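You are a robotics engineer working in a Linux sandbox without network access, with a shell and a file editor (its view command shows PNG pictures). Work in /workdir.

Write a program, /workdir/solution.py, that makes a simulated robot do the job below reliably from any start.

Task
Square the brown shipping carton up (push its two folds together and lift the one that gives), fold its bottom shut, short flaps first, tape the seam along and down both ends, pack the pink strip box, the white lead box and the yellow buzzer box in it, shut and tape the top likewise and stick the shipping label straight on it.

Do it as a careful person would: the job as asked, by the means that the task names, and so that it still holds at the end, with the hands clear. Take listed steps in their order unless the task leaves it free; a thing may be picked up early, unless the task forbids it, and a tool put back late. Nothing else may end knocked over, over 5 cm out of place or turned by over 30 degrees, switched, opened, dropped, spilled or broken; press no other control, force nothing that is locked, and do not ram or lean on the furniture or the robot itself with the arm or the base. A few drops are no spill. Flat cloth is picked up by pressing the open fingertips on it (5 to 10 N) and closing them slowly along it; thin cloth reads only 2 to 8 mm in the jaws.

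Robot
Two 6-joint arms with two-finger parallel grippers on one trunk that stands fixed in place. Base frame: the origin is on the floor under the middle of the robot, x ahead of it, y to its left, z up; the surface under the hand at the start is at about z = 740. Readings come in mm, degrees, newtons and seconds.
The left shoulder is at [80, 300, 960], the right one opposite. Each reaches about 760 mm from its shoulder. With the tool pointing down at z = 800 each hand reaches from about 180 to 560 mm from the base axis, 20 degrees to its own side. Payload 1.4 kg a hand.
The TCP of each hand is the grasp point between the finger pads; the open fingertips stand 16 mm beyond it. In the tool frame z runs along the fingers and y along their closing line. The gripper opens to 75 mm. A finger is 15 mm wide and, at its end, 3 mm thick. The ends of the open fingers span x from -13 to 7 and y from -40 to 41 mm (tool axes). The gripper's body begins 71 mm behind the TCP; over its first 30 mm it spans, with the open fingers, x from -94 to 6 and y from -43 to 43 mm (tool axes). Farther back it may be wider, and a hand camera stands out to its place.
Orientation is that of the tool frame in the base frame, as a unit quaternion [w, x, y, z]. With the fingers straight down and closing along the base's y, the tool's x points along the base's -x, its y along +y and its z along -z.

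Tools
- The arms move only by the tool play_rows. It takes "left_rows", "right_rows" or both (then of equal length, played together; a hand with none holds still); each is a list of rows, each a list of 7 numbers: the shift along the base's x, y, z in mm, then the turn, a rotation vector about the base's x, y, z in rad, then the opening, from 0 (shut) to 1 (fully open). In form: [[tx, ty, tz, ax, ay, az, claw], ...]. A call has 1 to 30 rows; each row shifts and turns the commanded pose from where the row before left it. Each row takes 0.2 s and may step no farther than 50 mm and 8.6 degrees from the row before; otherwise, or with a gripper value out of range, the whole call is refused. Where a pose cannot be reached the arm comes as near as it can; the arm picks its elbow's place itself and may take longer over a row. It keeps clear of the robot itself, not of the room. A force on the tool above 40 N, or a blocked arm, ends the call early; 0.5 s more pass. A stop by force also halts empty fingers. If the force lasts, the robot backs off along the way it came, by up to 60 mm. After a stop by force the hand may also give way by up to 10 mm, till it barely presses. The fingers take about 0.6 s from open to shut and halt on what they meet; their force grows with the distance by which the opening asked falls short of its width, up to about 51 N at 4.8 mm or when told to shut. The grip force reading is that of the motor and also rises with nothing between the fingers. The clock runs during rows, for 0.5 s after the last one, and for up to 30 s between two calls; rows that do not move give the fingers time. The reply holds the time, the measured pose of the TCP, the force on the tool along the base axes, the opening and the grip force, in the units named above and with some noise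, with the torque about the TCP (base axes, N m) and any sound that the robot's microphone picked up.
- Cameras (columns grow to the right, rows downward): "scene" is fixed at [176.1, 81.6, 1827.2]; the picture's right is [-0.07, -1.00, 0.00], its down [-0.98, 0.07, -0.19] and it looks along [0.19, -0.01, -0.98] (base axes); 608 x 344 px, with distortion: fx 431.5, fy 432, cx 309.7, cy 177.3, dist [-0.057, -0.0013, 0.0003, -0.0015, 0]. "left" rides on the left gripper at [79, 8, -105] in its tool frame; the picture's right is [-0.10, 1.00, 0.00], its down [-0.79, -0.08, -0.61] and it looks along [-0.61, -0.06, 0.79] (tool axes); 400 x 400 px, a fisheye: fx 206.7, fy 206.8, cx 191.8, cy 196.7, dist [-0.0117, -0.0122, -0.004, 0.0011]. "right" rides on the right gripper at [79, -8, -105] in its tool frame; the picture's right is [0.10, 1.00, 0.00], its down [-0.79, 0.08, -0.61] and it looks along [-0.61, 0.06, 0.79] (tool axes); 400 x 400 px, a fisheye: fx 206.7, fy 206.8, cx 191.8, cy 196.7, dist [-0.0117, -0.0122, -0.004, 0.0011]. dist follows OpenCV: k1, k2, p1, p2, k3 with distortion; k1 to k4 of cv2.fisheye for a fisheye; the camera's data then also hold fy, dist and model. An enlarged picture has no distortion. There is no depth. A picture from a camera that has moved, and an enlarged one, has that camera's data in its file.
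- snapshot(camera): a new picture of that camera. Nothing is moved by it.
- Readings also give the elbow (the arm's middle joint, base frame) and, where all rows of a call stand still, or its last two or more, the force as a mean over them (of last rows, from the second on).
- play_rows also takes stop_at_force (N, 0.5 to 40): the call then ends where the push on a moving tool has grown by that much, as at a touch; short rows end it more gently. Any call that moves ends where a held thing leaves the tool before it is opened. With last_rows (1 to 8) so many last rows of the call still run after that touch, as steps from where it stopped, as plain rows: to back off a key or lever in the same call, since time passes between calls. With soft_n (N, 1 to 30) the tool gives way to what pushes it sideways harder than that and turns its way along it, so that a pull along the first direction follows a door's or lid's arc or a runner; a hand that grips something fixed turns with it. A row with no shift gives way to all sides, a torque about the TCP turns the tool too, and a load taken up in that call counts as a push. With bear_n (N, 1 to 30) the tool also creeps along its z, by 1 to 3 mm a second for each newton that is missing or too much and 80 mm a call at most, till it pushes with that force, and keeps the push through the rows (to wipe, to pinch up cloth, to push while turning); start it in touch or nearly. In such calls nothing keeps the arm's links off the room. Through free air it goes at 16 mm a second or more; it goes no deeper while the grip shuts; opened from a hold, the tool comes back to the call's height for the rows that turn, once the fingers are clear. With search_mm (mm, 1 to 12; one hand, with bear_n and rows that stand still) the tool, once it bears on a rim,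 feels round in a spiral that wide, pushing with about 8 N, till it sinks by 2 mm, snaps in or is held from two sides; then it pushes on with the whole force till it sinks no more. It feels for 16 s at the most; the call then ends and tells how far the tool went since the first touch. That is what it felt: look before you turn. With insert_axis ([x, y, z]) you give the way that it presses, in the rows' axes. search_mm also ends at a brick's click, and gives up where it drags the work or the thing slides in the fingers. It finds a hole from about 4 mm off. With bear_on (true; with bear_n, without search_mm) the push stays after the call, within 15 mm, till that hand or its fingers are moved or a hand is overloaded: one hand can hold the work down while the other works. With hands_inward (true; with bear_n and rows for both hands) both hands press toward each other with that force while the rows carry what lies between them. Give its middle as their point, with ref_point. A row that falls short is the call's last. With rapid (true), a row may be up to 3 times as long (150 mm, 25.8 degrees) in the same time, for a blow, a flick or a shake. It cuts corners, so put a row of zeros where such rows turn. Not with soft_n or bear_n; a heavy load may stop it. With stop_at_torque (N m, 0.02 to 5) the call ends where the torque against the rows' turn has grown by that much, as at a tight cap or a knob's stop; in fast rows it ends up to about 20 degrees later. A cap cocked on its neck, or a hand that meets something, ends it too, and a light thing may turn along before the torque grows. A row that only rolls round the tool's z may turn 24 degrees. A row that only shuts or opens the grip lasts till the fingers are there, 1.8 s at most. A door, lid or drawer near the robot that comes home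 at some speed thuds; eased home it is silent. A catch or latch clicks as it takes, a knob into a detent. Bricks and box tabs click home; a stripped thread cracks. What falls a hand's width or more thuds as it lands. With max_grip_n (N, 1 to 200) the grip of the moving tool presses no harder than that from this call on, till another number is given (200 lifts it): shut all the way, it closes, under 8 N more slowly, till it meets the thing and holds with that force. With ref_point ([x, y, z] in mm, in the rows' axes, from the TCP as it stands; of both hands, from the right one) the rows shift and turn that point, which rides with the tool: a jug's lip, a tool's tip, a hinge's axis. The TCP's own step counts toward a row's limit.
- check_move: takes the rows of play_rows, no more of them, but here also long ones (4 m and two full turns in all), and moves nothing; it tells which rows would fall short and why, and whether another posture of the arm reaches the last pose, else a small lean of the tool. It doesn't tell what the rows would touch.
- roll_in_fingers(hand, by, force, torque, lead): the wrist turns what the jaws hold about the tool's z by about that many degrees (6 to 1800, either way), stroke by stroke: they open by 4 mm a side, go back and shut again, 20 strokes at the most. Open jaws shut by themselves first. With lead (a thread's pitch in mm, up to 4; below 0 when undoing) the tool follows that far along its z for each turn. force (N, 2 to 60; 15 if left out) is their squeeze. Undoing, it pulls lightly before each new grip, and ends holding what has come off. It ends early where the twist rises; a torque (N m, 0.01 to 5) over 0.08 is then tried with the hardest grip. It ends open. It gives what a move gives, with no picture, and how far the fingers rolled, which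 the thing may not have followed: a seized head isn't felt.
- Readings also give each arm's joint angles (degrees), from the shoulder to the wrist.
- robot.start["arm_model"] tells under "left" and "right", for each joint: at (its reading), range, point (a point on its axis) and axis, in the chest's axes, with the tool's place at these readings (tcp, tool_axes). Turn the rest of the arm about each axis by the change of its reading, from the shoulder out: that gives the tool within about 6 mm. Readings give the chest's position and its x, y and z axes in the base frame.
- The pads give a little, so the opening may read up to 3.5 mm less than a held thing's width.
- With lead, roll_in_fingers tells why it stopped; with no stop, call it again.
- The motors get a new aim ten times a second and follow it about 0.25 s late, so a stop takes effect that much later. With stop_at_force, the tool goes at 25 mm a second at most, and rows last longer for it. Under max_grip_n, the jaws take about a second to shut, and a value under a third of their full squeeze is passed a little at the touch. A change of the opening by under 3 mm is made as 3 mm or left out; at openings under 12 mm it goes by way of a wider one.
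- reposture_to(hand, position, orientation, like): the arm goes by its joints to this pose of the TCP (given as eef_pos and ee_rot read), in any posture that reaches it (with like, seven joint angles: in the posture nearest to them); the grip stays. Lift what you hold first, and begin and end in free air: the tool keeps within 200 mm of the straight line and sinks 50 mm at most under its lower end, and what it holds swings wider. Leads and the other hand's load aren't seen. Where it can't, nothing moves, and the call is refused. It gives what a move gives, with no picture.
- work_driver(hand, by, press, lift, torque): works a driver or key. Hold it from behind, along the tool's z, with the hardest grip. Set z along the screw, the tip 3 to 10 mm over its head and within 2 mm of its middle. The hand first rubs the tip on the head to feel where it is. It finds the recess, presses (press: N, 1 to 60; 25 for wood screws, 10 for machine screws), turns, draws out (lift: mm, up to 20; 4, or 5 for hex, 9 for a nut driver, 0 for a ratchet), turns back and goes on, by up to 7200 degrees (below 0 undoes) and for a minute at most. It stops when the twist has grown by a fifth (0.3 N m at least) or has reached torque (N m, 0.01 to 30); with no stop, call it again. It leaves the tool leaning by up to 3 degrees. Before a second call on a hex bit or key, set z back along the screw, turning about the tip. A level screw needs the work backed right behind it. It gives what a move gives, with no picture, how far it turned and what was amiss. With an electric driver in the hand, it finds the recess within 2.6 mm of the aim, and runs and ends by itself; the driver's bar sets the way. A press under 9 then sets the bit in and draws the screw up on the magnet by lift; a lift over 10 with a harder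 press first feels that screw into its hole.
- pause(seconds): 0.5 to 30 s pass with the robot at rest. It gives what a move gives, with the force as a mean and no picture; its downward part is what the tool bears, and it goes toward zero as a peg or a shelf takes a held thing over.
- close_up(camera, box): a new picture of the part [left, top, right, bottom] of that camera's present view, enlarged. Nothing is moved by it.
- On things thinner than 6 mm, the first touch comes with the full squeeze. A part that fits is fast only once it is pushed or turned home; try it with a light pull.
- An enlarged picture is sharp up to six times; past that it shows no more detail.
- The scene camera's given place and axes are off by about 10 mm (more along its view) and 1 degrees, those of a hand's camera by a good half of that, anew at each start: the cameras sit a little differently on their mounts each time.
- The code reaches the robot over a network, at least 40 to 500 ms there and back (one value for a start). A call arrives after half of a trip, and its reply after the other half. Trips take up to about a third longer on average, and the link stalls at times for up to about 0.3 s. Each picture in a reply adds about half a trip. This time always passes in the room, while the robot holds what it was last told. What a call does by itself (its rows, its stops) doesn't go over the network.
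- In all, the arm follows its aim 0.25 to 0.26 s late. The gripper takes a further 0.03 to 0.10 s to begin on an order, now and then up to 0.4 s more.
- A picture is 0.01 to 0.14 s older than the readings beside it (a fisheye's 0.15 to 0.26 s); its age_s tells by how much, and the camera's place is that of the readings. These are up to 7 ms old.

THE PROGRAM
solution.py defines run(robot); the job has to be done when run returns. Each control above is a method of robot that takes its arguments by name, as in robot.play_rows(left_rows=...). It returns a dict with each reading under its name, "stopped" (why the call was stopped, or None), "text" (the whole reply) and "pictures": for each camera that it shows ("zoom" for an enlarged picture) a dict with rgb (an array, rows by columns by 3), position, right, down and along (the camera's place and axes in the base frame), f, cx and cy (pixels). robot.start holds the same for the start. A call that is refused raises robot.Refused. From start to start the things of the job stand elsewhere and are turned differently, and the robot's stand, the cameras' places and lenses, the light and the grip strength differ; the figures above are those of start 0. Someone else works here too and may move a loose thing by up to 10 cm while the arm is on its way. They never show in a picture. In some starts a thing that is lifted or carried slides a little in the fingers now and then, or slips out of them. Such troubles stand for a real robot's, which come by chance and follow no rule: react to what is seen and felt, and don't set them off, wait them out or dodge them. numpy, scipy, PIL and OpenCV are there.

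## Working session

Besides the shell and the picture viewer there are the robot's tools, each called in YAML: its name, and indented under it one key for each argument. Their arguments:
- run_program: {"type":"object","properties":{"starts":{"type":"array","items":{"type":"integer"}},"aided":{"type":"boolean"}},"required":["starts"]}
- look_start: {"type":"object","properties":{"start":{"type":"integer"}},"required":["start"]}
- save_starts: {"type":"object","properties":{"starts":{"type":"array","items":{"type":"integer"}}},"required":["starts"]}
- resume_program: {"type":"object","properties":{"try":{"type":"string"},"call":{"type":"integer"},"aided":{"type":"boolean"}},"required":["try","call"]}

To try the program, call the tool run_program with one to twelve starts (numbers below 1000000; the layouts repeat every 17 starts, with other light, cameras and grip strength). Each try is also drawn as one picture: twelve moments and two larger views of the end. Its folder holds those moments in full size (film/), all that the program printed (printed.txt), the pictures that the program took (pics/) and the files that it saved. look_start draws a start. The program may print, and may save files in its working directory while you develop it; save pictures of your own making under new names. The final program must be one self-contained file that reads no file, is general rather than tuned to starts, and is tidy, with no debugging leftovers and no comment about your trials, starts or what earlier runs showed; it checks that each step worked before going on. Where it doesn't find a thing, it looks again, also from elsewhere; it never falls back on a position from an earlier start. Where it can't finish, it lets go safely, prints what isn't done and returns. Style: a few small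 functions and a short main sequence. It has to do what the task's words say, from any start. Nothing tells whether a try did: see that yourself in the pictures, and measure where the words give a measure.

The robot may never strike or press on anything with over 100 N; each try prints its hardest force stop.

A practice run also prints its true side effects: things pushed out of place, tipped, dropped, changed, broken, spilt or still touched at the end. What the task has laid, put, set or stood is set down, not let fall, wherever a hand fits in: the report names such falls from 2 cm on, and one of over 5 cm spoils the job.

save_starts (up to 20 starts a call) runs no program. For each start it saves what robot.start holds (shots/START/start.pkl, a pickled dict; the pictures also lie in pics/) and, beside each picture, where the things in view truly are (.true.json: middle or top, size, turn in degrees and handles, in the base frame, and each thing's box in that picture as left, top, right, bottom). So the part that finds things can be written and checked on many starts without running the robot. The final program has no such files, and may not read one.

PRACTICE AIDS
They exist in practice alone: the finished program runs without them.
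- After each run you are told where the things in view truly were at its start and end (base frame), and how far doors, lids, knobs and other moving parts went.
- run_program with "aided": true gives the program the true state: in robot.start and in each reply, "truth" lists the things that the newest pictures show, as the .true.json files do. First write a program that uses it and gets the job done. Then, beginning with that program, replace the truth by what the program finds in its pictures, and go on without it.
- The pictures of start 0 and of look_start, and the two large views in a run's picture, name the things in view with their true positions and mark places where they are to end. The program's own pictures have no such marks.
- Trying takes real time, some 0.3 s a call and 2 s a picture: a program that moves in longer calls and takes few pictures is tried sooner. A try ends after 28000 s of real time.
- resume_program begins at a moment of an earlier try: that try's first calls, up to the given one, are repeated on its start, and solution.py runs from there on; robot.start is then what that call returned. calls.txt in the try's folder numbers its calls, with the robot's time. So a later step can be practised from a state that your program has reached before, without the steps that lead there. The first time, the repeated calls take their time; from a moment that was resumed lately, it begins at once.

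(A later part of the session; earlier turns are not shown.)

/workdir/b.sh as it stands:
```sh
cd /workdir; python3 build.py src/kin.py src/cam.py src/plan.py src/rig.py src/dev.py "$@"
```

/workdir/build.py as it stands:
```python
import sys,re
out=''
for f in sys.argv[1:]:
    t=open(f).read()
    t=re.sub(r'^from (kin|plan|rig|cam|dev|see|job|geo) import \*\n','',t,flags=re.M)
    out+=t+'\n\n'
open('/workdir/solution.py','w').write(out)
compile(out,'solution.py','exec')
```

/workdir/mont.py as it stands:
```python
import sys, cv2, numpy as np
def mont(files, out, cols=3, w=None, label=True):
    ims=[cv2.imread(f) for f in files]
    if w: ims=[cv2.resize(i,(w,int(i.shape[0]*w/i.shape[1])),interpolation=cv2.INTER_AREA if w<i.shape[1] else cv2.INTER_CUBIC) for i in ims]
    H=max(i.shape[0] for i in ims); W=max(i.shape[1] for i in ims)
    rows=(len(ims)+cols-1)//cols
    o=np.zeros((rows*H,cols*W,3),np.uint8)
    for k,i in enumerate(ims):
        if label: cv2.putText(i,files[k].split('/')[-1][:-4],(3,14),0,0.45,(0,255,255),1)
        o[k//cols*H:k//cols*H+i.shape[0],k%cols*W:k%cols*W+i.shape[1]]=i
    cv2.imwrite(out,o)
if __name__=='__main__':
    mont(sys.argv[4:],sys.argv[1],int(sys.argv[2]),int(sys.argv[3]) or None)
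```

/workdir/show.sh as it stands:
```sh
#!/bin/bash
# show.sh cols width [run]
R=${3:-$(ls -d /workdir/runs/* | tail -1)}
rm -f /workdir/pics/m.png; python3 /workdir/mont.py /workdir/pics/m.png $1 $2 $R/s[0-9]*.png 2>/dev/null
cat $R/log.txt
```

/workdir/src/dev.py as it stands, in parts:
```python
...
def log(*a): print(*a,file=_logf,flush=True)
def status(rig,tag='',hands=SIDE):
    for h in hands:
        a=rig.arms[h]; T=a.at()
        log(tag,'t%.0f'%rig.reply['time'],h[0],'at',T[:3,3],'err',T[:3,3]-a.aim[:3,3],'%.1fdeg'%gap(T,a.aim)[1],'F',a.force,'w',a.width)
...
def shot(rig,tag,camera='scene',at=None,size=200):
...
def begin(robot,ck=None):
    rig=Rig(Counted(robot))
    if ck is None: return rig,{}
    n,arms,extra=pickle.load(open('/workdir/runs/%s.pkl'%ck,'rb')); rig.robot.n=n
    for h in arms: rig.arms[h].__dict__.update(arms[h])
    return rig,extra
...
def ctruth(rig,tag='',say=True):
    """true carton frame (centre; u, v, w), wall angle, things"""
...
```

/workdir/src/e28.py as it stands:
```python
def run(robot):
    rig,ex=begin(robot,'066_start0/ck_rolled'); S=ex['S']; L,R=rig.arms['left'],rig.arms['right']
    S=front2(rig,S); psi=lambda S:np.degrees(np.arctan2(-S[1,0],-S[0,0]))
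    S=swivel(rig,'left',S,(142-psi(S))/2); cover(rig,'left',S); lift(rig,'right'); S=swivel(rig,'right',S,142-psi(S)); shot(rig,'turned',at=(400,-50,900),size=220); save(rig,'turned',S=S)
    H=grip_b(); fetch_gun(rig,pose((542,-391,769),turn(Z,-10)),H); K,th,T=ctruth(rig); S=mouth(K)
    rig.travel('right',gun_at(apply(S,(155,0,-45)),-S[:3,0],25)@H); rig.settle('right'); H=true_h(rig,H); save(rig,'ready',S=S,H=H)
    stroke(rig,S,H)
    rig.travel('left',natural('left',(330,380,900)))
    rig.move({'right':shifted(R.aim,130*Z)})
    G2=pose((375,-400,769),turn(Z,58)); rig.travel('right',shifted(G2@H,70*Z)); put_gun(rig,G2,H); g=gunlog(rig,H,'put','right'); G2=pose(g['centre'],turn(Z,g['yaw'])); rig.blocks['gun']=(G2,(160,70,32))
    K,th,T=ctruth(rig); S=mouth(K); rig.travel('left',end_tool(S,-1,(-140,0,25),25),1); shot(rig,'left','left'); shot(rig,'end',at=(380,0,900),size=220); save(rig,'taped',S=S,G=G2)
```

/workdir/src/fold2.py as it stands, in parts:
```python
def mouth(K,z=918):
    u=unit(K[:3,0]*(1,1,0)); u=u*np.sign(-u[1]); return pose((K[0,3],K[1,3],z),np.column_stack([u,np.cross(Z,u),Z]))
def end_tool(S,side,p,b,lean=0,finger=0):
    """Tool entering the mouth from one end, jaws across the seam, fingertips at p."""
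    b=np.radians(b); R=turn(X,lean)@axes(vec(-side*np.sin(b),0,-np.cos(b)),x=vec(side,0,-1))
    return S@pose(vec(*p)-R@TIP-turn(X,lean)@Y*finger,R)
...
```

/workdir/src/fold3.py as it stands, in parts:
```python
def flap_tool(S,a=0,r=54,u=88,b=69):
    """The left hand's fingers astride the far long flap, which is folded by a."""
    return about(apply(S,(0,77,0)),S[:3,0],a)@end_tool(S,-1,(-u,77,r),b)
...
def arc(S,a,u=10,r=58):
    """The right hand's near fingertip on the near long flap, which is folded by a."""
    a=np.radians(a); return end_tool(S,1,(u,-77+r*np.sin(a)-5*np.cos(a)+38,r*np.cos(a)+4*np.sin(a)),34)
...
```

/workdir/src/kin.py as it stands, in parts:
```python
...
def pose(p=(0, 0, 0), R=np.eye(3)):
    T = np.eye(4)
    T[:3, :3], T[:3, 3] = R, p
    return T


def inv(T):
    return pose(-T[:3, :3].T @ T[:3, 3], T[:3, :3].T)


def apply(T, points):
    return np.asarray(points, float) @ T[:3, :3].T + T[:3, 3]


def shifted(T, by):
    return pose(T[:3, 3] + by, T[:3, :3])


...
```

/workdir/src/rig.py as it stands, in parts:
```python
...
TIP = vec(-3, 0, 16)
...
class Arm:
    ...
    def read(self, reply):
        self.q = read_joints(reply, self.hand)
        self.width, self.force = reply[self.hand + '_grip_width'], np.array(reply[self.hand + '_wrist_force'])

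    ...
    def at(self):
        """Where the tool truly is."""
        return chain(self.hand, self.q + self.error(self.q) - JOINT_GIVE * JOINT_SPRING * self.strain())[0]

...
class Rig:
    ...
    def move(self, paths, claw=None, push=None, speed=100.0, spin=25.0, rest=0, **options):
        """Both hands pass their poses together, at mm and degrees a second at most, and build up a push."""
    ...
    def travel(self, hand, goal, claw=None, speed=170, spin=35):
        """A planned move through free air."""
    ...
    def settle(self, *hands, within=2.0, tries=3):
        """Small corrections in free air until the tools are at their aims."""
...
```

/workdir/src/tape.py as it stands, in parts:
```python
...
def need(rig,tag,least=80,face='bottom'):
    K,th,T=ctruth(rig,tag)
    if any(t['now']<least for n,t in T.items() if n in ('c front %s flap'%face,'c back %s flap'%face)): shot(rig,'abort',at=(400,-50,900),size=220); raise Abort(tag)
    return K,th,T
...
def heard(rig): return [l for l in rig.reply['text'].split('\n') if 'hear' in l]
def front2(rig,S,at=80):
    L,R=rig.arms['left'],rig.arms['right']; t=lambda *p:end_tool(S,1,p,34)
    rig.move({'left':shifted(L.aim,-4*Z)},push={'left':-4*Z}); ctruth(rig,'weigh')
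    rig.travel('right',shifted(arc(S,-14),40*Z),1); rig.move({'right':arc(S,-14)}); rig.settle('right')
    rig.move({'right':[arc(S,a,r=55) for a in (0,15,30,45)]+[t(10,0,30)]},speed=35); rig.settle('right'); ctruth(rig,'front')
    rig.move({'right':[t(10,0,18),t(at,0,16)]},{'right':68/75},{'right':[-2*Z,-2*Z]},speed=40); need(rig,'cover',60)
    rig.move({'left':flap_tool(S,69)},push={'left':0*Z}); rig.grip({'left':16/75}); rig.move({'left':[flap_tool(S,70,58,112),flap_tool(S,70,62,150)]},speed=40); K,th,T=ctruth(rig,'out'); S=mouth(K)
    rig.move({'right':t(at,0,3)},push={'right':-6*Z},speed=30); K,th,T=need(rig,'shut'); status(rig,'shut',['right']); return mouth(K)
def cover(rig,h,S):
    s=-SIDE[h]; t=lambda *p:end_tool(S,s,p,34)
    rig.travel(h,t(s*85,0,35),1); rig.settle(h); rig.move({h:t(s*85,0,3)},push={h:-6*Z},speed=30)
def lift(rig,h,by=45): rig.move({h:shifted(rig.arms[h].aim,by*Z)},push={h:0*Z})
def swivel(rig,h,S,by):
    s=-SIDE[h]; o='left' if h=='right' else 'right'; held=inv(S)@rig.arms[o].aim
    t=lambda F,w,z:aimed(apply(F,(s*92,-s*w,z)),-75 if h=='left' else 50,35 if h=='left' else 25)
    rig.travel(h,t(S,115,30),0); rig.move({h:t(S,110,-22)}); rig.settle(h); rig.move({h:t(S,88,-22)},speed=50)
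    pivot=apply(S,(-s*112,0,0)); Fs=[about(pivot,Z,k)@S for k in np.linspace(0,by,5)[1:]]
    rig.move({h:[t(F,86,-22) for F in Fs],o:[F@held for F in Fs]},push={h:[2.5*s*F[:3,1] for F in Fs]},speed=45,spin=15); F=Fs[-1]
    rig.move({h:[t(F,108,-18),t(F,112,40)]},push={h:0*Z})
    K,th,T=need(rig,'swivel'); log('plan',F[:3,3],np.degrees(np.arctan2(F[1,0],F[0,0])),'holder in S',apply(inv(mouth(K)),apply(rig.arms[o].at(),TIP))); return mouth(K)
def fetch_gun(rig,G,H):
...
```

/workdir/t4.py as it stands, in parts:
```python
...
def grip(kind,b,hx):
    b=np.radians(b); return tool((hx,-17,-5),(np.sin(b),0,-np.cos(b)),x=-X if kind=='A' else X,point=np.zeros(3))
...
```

View /workdir/pics/m.png

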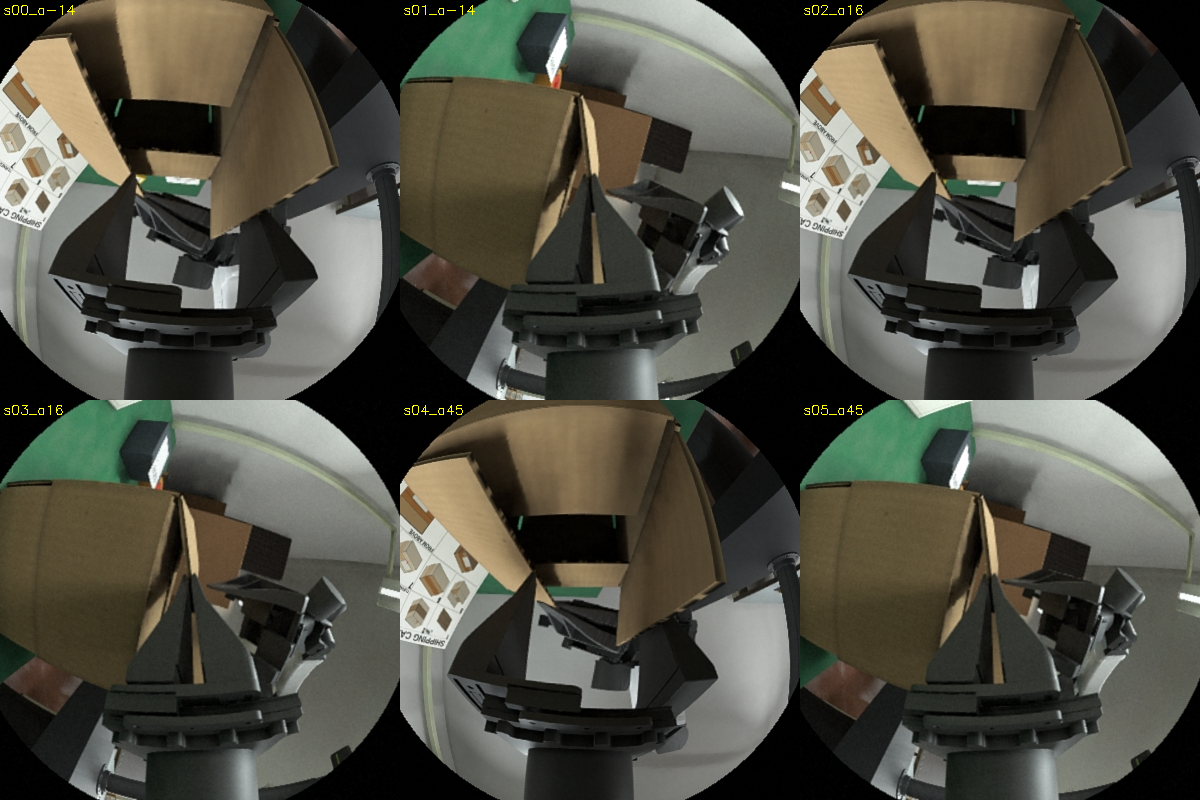

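```bash
cd /workdir && python3 - <<'E'
s=open('src/tape.py').read()
a=s.index("    rig.move({'left':shifted(L.aim,-4*Z)}"); b=s.index("    rig.move({'right':[t(10,0,18)")
s=s[:a]+"""    ctruth(rig,'begin'); rig.travel('right',t(-15,-118,95),0); rig.move({'right':t(-15,-112,40)}); rig.settle('right')
    rig.move({'right':t(-15,-48,38)},speed=40); ctruth(rig,'broken'); status(rig,'broken')
    rig.move({'right':[t(0,-85,55),t(10,-80,92)]}); rig.move({'right':[t(10,-42,92),arc(S,0)]},{'right':1}); rig.settle('right'); ctruth(rig,'rest')
    rig.move({'right':[arc(S,a,r=55) for a in (15,30,45)]+[t(10,0,30)]},speed=35); rig.settle('right'); ctruth(rig,'front')
"""+s[b:]
open('src/tape.py','w').write(s)
E
./b.sh src/fold2.py src/fold3.py src/gun.py src/tape.py src/e28.py
```

```text
(no output)
```

resume_program:
  try: "066_start0"
  call: 127
  aided: true

```text
start 0: the program crashed; ended at 192 s after 21 calls; force stops 0; side effects: ship carton back bottom is still touched; ship carton right bottom is still touched; ship carton front bottom is still touched; picture: runs/079_start0/film.png
truly, at the start (base frame, mm): pink strip box middle [420.0, 270.0, 758.0], turned 171.0 degrees; brown shipping carton inside top [348.0, 84.0, 818.0], turned -87.0 degrees; white lead box middle [317.0, 406.0, 759.0], turned -175.0 degrees; yellow buzzer box middle [477.0, 471.0, 757.0], turned 65.0 degrees; shipping label middle [613.0, -229.0, 815.0], turned -101.0 degrees; brown shipping carton back bottom flap middle [311.0, -68.0, 751.0], turned to 0.0 degrees (shut 90.0, open 0.0); brown shipping carton front bottom flap middle [303.0, 81.0, 742.0], turned to 0.0 degrees (shut 90.0, open 0.0); brown shipping carton left bottom flap middle [306.0, 117.0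, 748.0], turned to 0.0 degrees (shut 90.0, open 0.0); brown shipping carton back wall middle [400.0, -64.0, 751.0], turned to 178.0 degrees (shut 90.0, open 0.0); brown shipping carton left wall middle [390.0, 121.0, 748.0], turned to 2.0 degrees (shut 90.0, open 0.0); brown shipping carton back top flap middle [489.0, -59.0, 751.0], turned to 0.0 degrees (shut 90.0, open 0.0); brown shipping carton front top flap middle [481.0, 91.0, 742.0], turned to 0.0 degrees (shut 90.0, open 0.0); brown shipping carton left top flap middle [475.0, 126.0, 748.0], turned to 0.0 degrees (shut 90.0, open 0.0)
truly, at the end (base frame, mm): brown shipping carton middle [336.0, -61.0, 866.0], turned -78.0 degrees; pink strip box middle [420.0, 270.0, 758.0], turned 171.0 degrees; brown shipping carton inside top [411.0, -45.0, 911.0], turned -78.0 degrees; white lead box middle [317.0, 406.0, 759.0], turned -175.0 degrees; yellow buzzer box middle [477.0, 471.0, 757.0], turned 65.0 degrees; shipping label middle [613.0, -229.0, 815.0], turned -101.0 degrees; brown shipping carton right bottom flap middle [424.0, -114.0, 915.0], turned to 87.4 degrees (shut 90.0, open 0.0); brown shipping carton left bottom flap middle [396.0, 30.0, 914.0], turned to 89.1 degrees (shut 90.0, open 0.0); brown shipping carton left wall middle [387.0, 67.0, 867.0], turned to 92.4 degrees (shut 90.0, open 0.0); brown shipping carton front bottom flap middle [338.0, -61.0, 955.0], turned to 2.9 degrees (shut 90.0, open 0.0); brown shipping carton right wall middle [435.0, -151.0, 867.0], turned to 92.4 degrees (shut 90.0, open 0.0); brown shipping carton back bottom flap middle [450.0, -30.0, 931.0], turned to 69.1 degrees (shut 90.0, open 0.0); brown shipping carton back wall middle [485.0, -22.0, 867.0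], turned to 87.6 degrees (shut 90.0, open 0.0); brown shipping carton left top flap middle [387.0, 68.0, 782.0], turned to -1.2 degrees (shut 90.0, open 0.0); brown shipping carton right top flap middle [435.0, -151.0, 782.0], turned to -0.0 degrees (shut 90.0, open 0.0); brown shipping carton front top flap middle [337.0, -61.0, 778.0], turned to 0.3 degrees (shut 90.0, open 0.0)
truly, parts that move: brown shipping carton back bottom flap turns from 90 (shut) to 0 (open) degrees: 0 at the start, 0 to 69.5 on the way, 69.1 at the end; brown shipping carton front bottom flap turns from 90 (shut) to 0 (open) degrees: 0 at the start, -1.3 to 11.4 on the way, 2.9 at the end; brown shipping carton left bottom flap turns from 90 (shut) to 0 (open) degrees: 0 at the start, 0 to 89.1 on the way, 89.1 at the end; brown shipping carton back wall turns from 90 (shut) to 0 (open) degrees: 178 at the start, 87.6 to 178 on the way, 87.6 at the end; brown shipping carton left wall turns from 90 (shut) to 0 (open) degrees: 2 at the start, 2 to 92.4 on the way, 92.4 at the end; brown shipping carton back top flap turns from 90 (shut) to 0 (open) degrees: 0 at the start, -0.4 to 0.1 on the way, 0.1 at the end; brown shipping carton front top flap turns from 90 (shut) to 0 (open) degrees: 0 at the start, -0.7 to 1 on the way, 0.3 at the end; brown shipping carton left top flap turns from 90 (shut) to 0 (open) degrees: 0 at the start, -1.3 to 0 on the way, -1.2 at the end
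Traceback (most recent call last):
  File "solution.py", line 696, in run
    S=front2(rig,S); psi=lambda S:np.degrees(np.arctan2(-S[1,0],-S[0,0]))
  File "solution.py", line 650, in front2
    rig.move({'right':[t(10,0,18),t(at,0,16)]},{'right':68/75},{'right':[-2*Z,-2*Z]},speed=40); need(rig,'cover',60)
                                                                                                ~~~~^^^^^^^^^^^^^^^^
  File "solution.py", line 631, in need
    if any(t['now']<least for n,t in T.items() if n in ('c front %s flap'%face,'c back %s flap'%face)): shot(rig,'abort',at=(400,-50,900),size=220); raise Abort(tag)
                                                                                                                                                     ^^^^^^^^^^^^^^^^
<run_path>.Abort: cover
```

```bash
cd /workdir && ./show.sh 2 450 | cut -c1-200
```

```text
   begin th=87 bB=67 fB=-1 lB=87 lT=-1 rB=89 | c [387.  -47.8 872.3] yaw -85.3 uz 0.03 v [ 0.04 -0.03 -1.  ] 
   broken th=88 bB=69 fB=11 lB=88 lT=-1 rB=89 | c [406.  -35.5 866.6] yaw -79.8 uz 0.00 v [ 0. -0. -1.] 
broken t178 l at [415.6  70.2 936.1] err [12.5  9.6 -2.3] 5.3deg F [ 2.9 -0.5  2.1] w 2.4
broken t178 r at [315.  -45.6 963.9] err [-21.4  -2.2  -3.7] 5.1deg F [-7.3 -2.4 -1.7] w 0.0
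   rest th=87 bB=68 fB=1 lB=87 lT=-1 rB=89 | c [394.7 -41.5 869. ] yaw -83.3 uz 0.00 v [ 0.03  0.   -1.  ] 
   front th=87 bB=70 fB=6 lB=88 lT=-1 rB=89 | c [410.2 -33.3 866.4] yaw -78.5 uz 0.00 v [-0. -0. -1.] 
   cover th=92 bB=69 fB=3 lB=89 lT=-1 rB=87 | c [410.7 -41.7 867. ] yaw -77.8 uz 0.00 v [ 0.01  0.   -1.  ] 
```

View /workdir/pics/m.png

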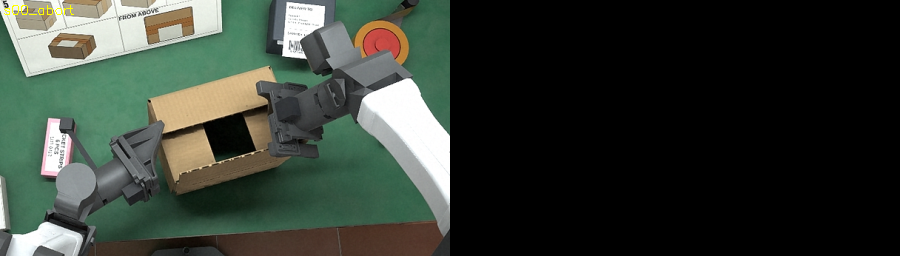

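```bash
cd /workdir && cat > src/e30.py <<'E'
def run(robot):
    rig,ex=begin(robot,'066_start0/ck_rolled'); S=ex['S']; L,R=rig.arms['left'],rig.arms['right']; K,th,T=ctruth(rig,'begin')
    rig.travel('right',shifted(arc(S,-14),40*Z),1); rig.move({'right':arc(S,-14)}); rig.settle('right')
    rig.move({'right':[arc(S,a,r=55) for a in (0,15,30,45)]},speed=35); K,th,T=ctruth(rig,'jam'); M=mouth(K)
    log('left pts',[apply(inv(M),apply(L.at(),p)) for p in ((-3,0,16),(-94,0,-71),(-50,0,-40))])
    shot(rig,'corner',at=apply(M,(-100,-40,40)),size=75); shot(rig,'corner','right',at=apply(M,(-100,-50,40)),size=90); shot(rig,'corner','right',at=apply(M,(-35,-75,0)),size=40)
    for b in (74,79,84):
        rig.move({'left':flap_tool(S,69,b=b)}); ctruth(rig,'b %d'%b)
    rig.move({'left':flap_tool(S,76,b=84)}); ctruth(rig,'a 76'); status(rig)
E
./b.sh src/fold2.py src/fold3.py src/gun.py src/tape.py src/e30.py
```

```text
(no output)
```

resume_program:
  try: "066_start0"
  call: 127
  aided: true

```text
start 0: the program ran to its end; ended at 184 s after 20 calls; force stops 0; side effects: ship carton back bottom is still touched; ship carton front bottom is still touched; picture: runs/080_start0/film.png
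truly, at the start (base frame, mm): pink strip box middle [420.0, 270.0, 758.0], turned 171.0 degrees; brown shipping carton inside top [348.0, 84.0, 818.0], turned -87.0 degrees; white lead box middle [317.0, 406.0, 759.0], turned -175.0 degrees; yellow buzzer box middle [477.0, 471.0, 757.0], turned 65.0 degrees; shipping label middle [613.0, -229.0, 815.0], turned -101.0 degrees; brown shipping carton back bottom flap middle [311.0, -68.0, 751.0], turned to 0.0 degrees (shut 90.0, open 0.0); brown shipping carton front bottom flap middle [303.0, 81.0, 742.0], turned to 0.0 degrees (shut 90.0, open 0.0); brown shipping carton left bottom flap middle [306.0, 117.0, 748.0], turned to 0.0 degrees (shut 90.0, open 0.0); brown shipping carton back wall middle [400.0, -64.0, 751.0], turned to 178.0 degrees (shut 90.0, open 0.0); brown shipping carton left wall middle [390.0, 121.0, 748.0], turned to 2.0 degrees (shut 90.0, open 0.0); brown shipping carton back top flap middle [489.0, -59.0, 751.0], turned to 0.0 degrees (shut 90.0, open 0.0); brown shipping carton front top flap middle [481.0, 91.0, 742.0], turned to 0.0 degrees (shut 90.0, open 0.0); brown shipping carton left top flap middle [475.0, 126.0, 748.0], turned to 0.0 degrees (shut 90.0, open 0.0)
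truly, at the end (base frame, mm): brown shipping carton middle [330.0, -40.0, 868.0], turned -83.0 degrees; pink strip box middle [420.0, 270.0, 758.0], turned 171.0 degrees; brown shipping carton inside top [406.0, -31.0, 912.0], turned -83.0 degrees; white lead box middle [317.0, 406.0, 759.0], turned -175.0 degrees; yellow buzzer box middle [477.0, 471.0, 757.0], turned 65.0 degrees; shipping label middle [613.0, -229.0, 815.0], turned -101.0 degrees; brown shipping carton left bottom flap middle [396.0, 39.0, 915.0], turned to 88.1 degrees (shut 90.0, open 0.0); brown shipping carton front bottom flap middle [333.0, -39.0, 956.0], turned to 5.8 degrees (shut 90.0, open 0.0); brown shipping carton left wall middle [394.0, 77.0, 867.0], turned to 87.4 degrees (shut 90.0, open 0.0); brown shipping carton right bottom flap middle [416.0, -107.0, 916.0], turned to 89.3 degrees (shut 90.0, open 0.0); brown shipping carton back bottom flap middle [446.0, -32.0, 928.0], turned to 75.4 degrees (shut 90.0, open 0.0); brown shipping carton back wall middle [483.0, -29.0, 868.0], turned to 92.6 degrees (shut 90.0, open 0.0); brown shipping carton right wall middle [419.0, -146.0, 869.0], turned to 87.4 degrees (shut 90.0, open 0.0); brown shipping carton left top flap middle [394.0, 77.0, 782.0], turned to -1.3 degrees (shut 90.0, open 0.0); brown shipping carton front top flap middle [331.0, -41.0, 779.0], turned to 0.8 degrees (shut 90.0, open 0.0); brown shipping carton back top flap middle [483.0, -30.0, 779.0], turned to 1.2 degrees (shut 90.0, open 0.0)
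truly, parts that move: brown shipping carton back bottom flap turns from 90 (shut) to 0 (open) degrees: 0 at the start, 0 to 75.4 on the way, 75.4 at the end; brown shipping carton front bottom flap turns from 90 (shut) to 0 (open) degrees: 0 at the start, -1.3 to 6.9 on the way, 5.8 at the end; brown shipping carton left bottom flap turns from 90 (shut) to 0 (open) degrees: 0 at the start, 0 to 88.1 on the way, 88.1 at the end; brown shipping carton back wall turns from 90 (shut) to 0 (open) degrees: 178 at the start, 92.5 to 178 on the way, 92.6 at the end; brown shipping carton left wall turns from 90 (shut) to 0 (open) degrees: 2 at the start, 2 to 87.5 on the way, 87.4 at the end; brown shipping carton back top flap turns from 90 (shut) to 0 (open) degrees: 0 at the start, -0.4 to 1.3 on the way, 1.2 at the end; brown shipping carton front top flap turns from 90 (shut) to 0 (open) degrees: 0 at the start, -0.4 to 0.8 on the way, 0.8 at the end; brown shipping carton left top flap turns from 90 (shut) to 0 (open) degrees: 0 at the start, -1.3 to 0 on the way, -1.3 at the end
```

```bash
cd /workdir && ./show.sh 3 520 | cut -c1-200
```

```text
   begin th=87 bB=67 fB=-1 lB=87 lT=-1 rB=89 | c [387.  -47.8 872.3] yaw -85.3 uz 0.03 v [ 0.04 -0.03 -1.  ] 
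   jam th=88 bB=69 fB=7 lB=87 lT=-1 rB=89 | c [402.  -37.6 866.9] yaw -81.1 uz 0.00 v [ 0. -0. -1.] 
left pts [array([-86.9,  31.2,  17.8]), array([-137.7,  -76.3,   59.1]), array([-123.6,  -27.8,   40.6])]
   b 74 th=88 bB=69 bT=1 fB=7 lB=87 lT=-1 rB=89 | c [405.  -35.9 867. ] yaw -83.2 uz 0.01 v [ 0.   -0.01 -1.  ] 
   b 79 th=88 bB=69 bT=1 fB=6 lB=87 lT=-1 rB=89 | c [406.5 -35.6 867.7] yaw -83.9 uz 0.01 v [ 0.   -0.01 -1.  ] 
   b 84 th=88 bB=69 bT=1 fB=6 lB=87 lT=-1 rB=89 | c [406.5 -35.8 867.5] yaw -84.1 uz 0.01 v [ 0.   -0.01 -1.  ] 
   a 76 th=87 bB=75 bT=1 fB=6 lB=88 lT=-1 rB=89 | c [406.5 -34.4 867.9] yaw -83.4 uz 0.01 v [ 0.   -0.01 -1.  ] 
 t184 l at [423.4  70.7 930.3] err [18.3  9.9 -0.5] 5.8deg F [3.7 0.4 3.3] w 2.4
 t184 r at [362.4 -61.7 973. ] err [-19.5   4.4   1.7] 4.9deg F [-6.8 -1.2 -1.1] w 75.0
```

View /workdir/pics/m.png

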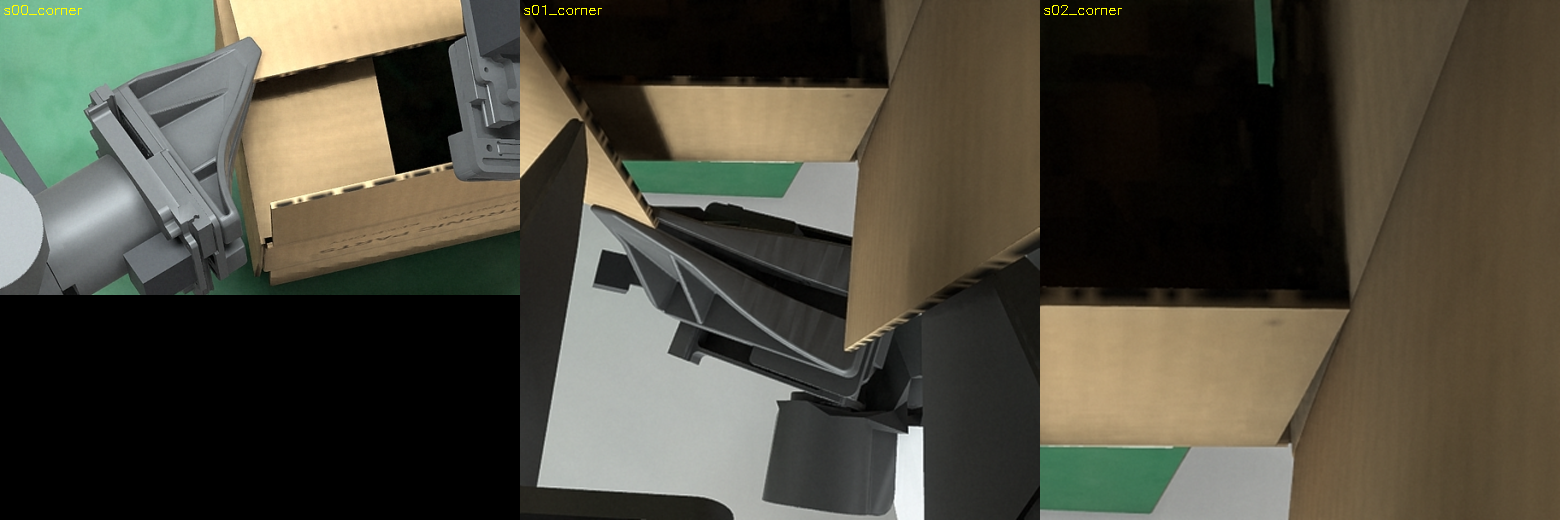

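```bash
cd /workdir && python3 - <<'E'
s=open('src/tape.py').read()
a=s.index("def front2"); b=s.index("def cover")
s=s[:a]+"""def far_down(rig,S,a=69):
    t=lambda *p:end_tool(S,1,p,30)
    rig.travel('right',t(72,32,60),0); rig.settle('right'); rig.move({'right':t(72,32,19)},push={'right':-2*Z},speed=40); ctruth(rig,'touch')
    rig.grip({'left':16/75}); rig.move({'left':[flap_tool(S,a+1,58,112),flap_tool(S,a+1,62,150)]},speed=40); K,th,T=ctruth(rig,'out'); S=mouth(K)
    rig.move({'right':t(72,34,3)},push={'right':-6*Z},speed=30); K,th,T=ctruth(rig,'far down'); status(rig,'far down',['right']); return mouth(K)
def near_down(rig,S,u=-72,r=56):
    t=lambda *p:end_tool(S,-1,p,34)
    def arc(a):
        a=np.radians(a); return t(u,-77+r*np.sin(a)-5*np.cos(a)+38,r*np.cos(a)+4*np.sin(a))
    rig.travel('left',shifted(arc(-16),45*Z),1); rig.move({'left':arc(-16)}); rig.settle('left')
    rig.move({'left':[arc(a) for a in (0,15,30,45)]+[t(u,0,30)]},speed=40); rig.settle('left'); ctruth(rig,'near')
    rig.move({'left':t(u,0,3)},push={'left':-7*Z},speed=30); K,th,T=need(rig,'shut'); status(rig,'shut',['left']); return mouth(K)
"""+s[b:]
s=s.replace("K,th,T=need(rig,'swivel')","K,th,T=ctruth(rig,'swivel')")
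s=s.replace("o:[F@held for F in Fs]","o:[F@held if o=='left' else pose(apply(F@held,TIP)-(S@held)[:3,:3]@TIP,(S@held)[:3,:3]) for F in Fs]")
open('src/tape.py','w').write(s)
s=open('src/e28.py').read()
s=s.replace("S=front2(rig,S)","K,th,T=ctruth(rig); S=far_down(rig,S)").replace("cover(rig,'left',S); lift(rig,'right')","S=near_down(rig,S); lift(rig,'right')").replace("shot(rig,'turned'","need(rig,'turned'); shot(rig,'turned'")
open('src/e28.py','w').write(s)
E
./b.sh src/fold2.py src/fold3.py src/gun.py src/tape.py src/e28.py
```

```text
(no output)
```

resume_program:
  try: "066_start0"
  call: 127
  aided: true

```text
start 0: the program crashed; ended at 206 s after 31 calls; force stops 0; side effects: ship carton left bottom is still touched; ship carton back bottom is still touched; ship carton front bottom is still touched; picture: runs/081_start0/film.png
truly, at the start (base frame, mm): pink strip box middle [420.0, 270.0, 758.0], turned 171.0 degrees; brown shipping carton inside top [348.0, 84.0, 818.0], turned -87.0 degrees; white lead box middle [317.0, 406.0, 759.0], turned -175.0 degrees; yellow buzzer box middle [477.0, 471.0, 757.0], turned 65.0 degrees; shipping label middle [613.0, -229.0, 815.0], turned -101.0 degrees; brown shipping carton back bottom flap middle [311.0, -68.0, 751.0], turned to 0.0 degrees (shut 90.0, open 0.0); brown shipping carton front bottom flap middle [303.0, 81.0, 742.0], turned to 0.0 degrees (shut 90.0, open 0.0); brown shipping carton left bottom flap middle [306.0, 117.0, 748.0], turned to 0.0 degrees (shut 90.0, open 0.0); brown shipping carton back wall middle [400.0, -64.0, 751.0], turned to 178.0 degrees (shut 90.0, open 0.0); brown shipping carton left wall middle [390.0, 121.0, 748.0], turned to 2.0 degrees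 (shut 90.0, open 0.0); brown shipping carton back top flap middle [489.0, -59.0, 751.0], turned to 0.0 degrees (shut 90.0, open 0.0); brown shipping carton front top flap middle [481.0, 91.0, 742.0], turned to 0.0 degrees (shut 90.0, open 0.0); brown shipping carton left top flap middle [475.0, 126.0, 748.0], turned to 0.0 degrees (shut 90.0, open 0.0)
truly, at the end (base frame, mm): brown shipping carton middle [283.0, -69.0, 866.0], turned -69.0 degrees; pink strip box middle [420.0, 270.0, 758.0], turned 171.0 degrees; brown shipping carton inside top [355.0, -42.0, 911.0], turned -69.0 degrees; white lead box middle [317.0, 406.0, 759.0], turned -175.0 degrees; yellow buzzer box middle [477.0, 471.0, 757.0], turned 65.0 degrees; shipping label middle [613.0, -229.0, 815.0], turned -101.0 degrees; brown shipping carton right bottom flap middle [383.0, -113.0, 913.0], turned to 89.8 degrees (shut 90.0, open 0.0); brown shipping carton left bottom flap middle [328.0, 25.0, 904.0], turned to 104.0 degrees (shut 90.0, open 0.0); brown shipping carton left wall middle [317.0, 60.0, 866.0], turned to 87.7 degrees (shut 90.0, open 0.0); brown shipping carton back bottom flap middle [393.0, -34.0, 917.0], turned to 90.1 degrees (shut 90.0, open 0.0); brown shipping carton right wall middle [395.0, -149.0, 866.0], turned to 87.7 degrees (shut 90.0, open 0.0); brown shipping carton front bottom flap middle [284.0, -68.0, 955.0], turned to 1.5 degrees (shut 90.0, open 0.0); brown shipping carton back wall middle [429.0, -20.0, 866.0], turned to 92.3 degrees (shut 90.0, open 0.0); brown shipping carton left top flap middle [316.0, 61.0, 781.0], turned to -1.2 degrees (shut 90.0, open 0.0); brown shipping carton right top flap middle [395.0, -149.0, 781.0], turned to -0.0 degrees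 (shut 90.0, open 0.0); brown shipping carton front top flap middle [283.0, -69.0, 778.0], turned to -0.6 degrees (shut 90.0, open 0.0)
truly, parts that move: brown shipping carton back bottom flap turns from 90 (shut) to 0 (open) degrees: 0 at the start, 0 to 90.3 on the way, 90.1 at the end; brown shipping carton front bottom flap turns from 90 (shut) to 0 (open) degrees: 0 at the start, -1.3 to 2.6 on the way, 1.5 at the end; brown shipping carton left bottom flap turns from 90 (shut) to 0 (open) degrees: 0 at the start, 0 to 104 on the way, 104 at the end; brown shipping carton back wall turns from 90 (shut) to 0 (open) degrees: 178 at the start, 92.1 to 178 on the way, 92.3 at the end; brown shipping carton left wall turns from 90 (shut) to 0 (open) degrees: 2 at the start, 2 to 87.9 on the way, 87.7 at the end; brown shipping carton back top flap turns from 90 (shut) to 0 (open) degrees: 0 at the start, -0.9 to 2.8 on the way, 2.3 at the end; brown shipping carton front top flap turns from 90 (shut) to 0 (open) degrees: 0 at the start, -0.9 to 1.8 on the way, -0.6 at the end; brown shipping carton left top flap turns from 90 (shut) to 0 (open) degrees: 0 at the start, -1.3 to 0 on the way, -1.2 at the end
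Traceback (most recent call last):
  File "solution.py", line 700, in run
    S=swivel(rig,'left',S,(142-psi(S))/2); S=near_down(rig,S); lift(rig,'right'); S=swivel(rig,'right',S,142-psi(S)); need(rig,'turned'); shot(rig,'turned',at=(400,-50,900),size=220); save(rig,'turned',S=S)
                                             ~~~~~~~~~^^^^^^^
  File "solution.py", line 655, in near_down
    rig.move({'left':t(u,0,3)},push={'left':-7*Z},speed=30); K,th,T=need(rig,'shut'); status(rig,'shut',['left']); return mouth(K)
                                                                    ~~~~^^^^^^^^^^^^
  File "solution.py", line 631, in need
    if any(t['now']<least for n,t in T.items() if n in ('c front %s flap'%face,'c back %s flap'%face)): shot(rig,'abort',at=(400,-50,900),size=220); raise Abort(tag)
                                                                                                                                                     ^^^^^^^^^^^^^^^^
<run_path>.Abort: shut
```

```bash
cd /workdir && ./show.sh 2 450 | cut -c1-200
```

```text
    th=87 bB=67 fB=-1 lB=87 lT=-1 rB=89 | c [387.  -47.8 872.3] yaw -85.3 uz 0.03 v [ 0.04 -0.03 -1.  ] 
   touch th=87 bB=69 fB=-1 fT=2 lB=87 lT=-1 rB=89 | c [384.9 -44.5 866.4] yaw -84.9 uz 0.00 v [ 0. -0. -1.] 
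   out th=87 bB=70 fB=-1 fT=1 lB=88 lT=-1 rB=89 | c [385.6 -44.5 866.4] yaw -85.0 uz 0.00 v [ 0. -0. -1.] 
   far down th=87 bB=90 bT=1 fB=-1 lB=90 lT=-1 rB=90 | c [387.2 -44.2 866.4] yaw -85.1 uz 0.00 v [-0. -0. -1.] 
far down t180 r at [ 420.3 -127.7  936.4] err [-6.3 -3.9  3. ] 1.0deg F [-2.1 -1.7 10.2] w 0.0
   swivel th=87 bB=90 fB=-1 lB=90 lT=-1 rB=90 | c [339.4 -60.5 866.3] yaw -60.3 uz -0.00 v [ 0.  0. -1.] 
plan [343.3 -57.3 918. ] -61.57235453745104 holder in S [69.  30.   5.9]
   near th=88 bB=90 bT=2 fB=2 lB=90 lT=-1 rB=90 | c [356.  -44.  866.4] yaw -69.5 uz 0.00 v [ 0. -0. -1.] 
   shut th=88 bB=90 bT=2 fB=2 lB=104 lT=-1 rB=90 | c [356.1 -44.6 866.4] yaw -69.4 uz 0.00 v [ 0. -0. -1.] 
```

View /workdir/pics/m.png

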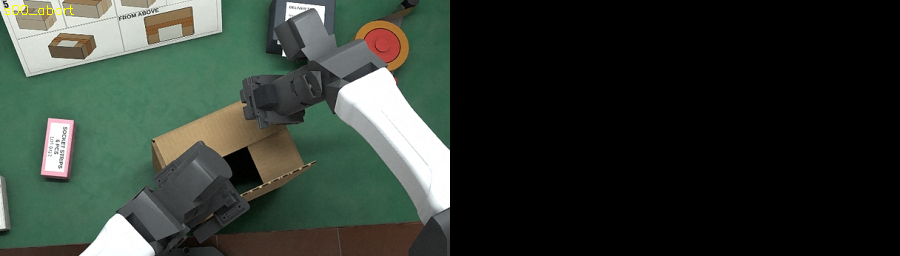

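```bash
cd /workdir; ls; ls runs | tail -5; wc -l src/*.py; cat b.sh show.sh
```

```text
b.sh
build.py
cal3.py
cal4.py
calfit.py
calfit2.py
layouts.py
lib.py
mont.py
pics
runs
shots
show.sh
solution.py
src
start0
t1.py
t2.py
t3.py
t4.py
t5.py
t6.py
t7.py
077_start0
078_start0
079_start0
080_start0
081_start0
   46 src/cam.py
   92 src/dev.py
   15 src/e10.py
   18 src/e11.py
   23 src/e12.py
   16 src/e13.py
    5 src/e14.py
   11 src/e15.py
   16 src/e16.py
   13 src/e17.py
   15 src/e18.py
    8 src/e19.py
    7 src/e20.py
    6 src/e21.py
    3 src/e22.py
    8 src/e23.py
   15 src/e24.py
    9 src/e25.py
    9 src/e26.py
    8 src/e27.py
   11 src/e28.py
    6 src/e29.py
    9 src/e30.py
   20 src/e8.py
   10 src/e9.py
   39 src/exp1.py
   21 src/exp2.py
   12 src/exp3.py
   22 src/exp4.py
    2 src/exp5.py
   15 src/exp6.py
   24 src/exp7.py
   31 src/fold.py
   50 src/fold2.py
   29 src/fold3.py
   19 src/gun.py
  118 src/kin.py
   63 src/plan.py
  199 src/rig.py
   18 src/sq.py
   19 src/stand.py
   67 src/tape.py
   46 src/tip.py
 1193 total
cd /workdir; python3 build.py src/kin.py src/cam.py src/plan.py src/rig.py src/dev.py "$@"
#!/bin/bash
# show.sh cols width [run]
R=${3:-$(ls -d /workdir/runs/* | tail -1)}
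rm -f /workdir/pics/m.png; python3 /workdir/mont.py /workdir/pics/m.png $1 $2 $R/s[0-9]*.png 2>/dev/null
cat $R/log.txt
```

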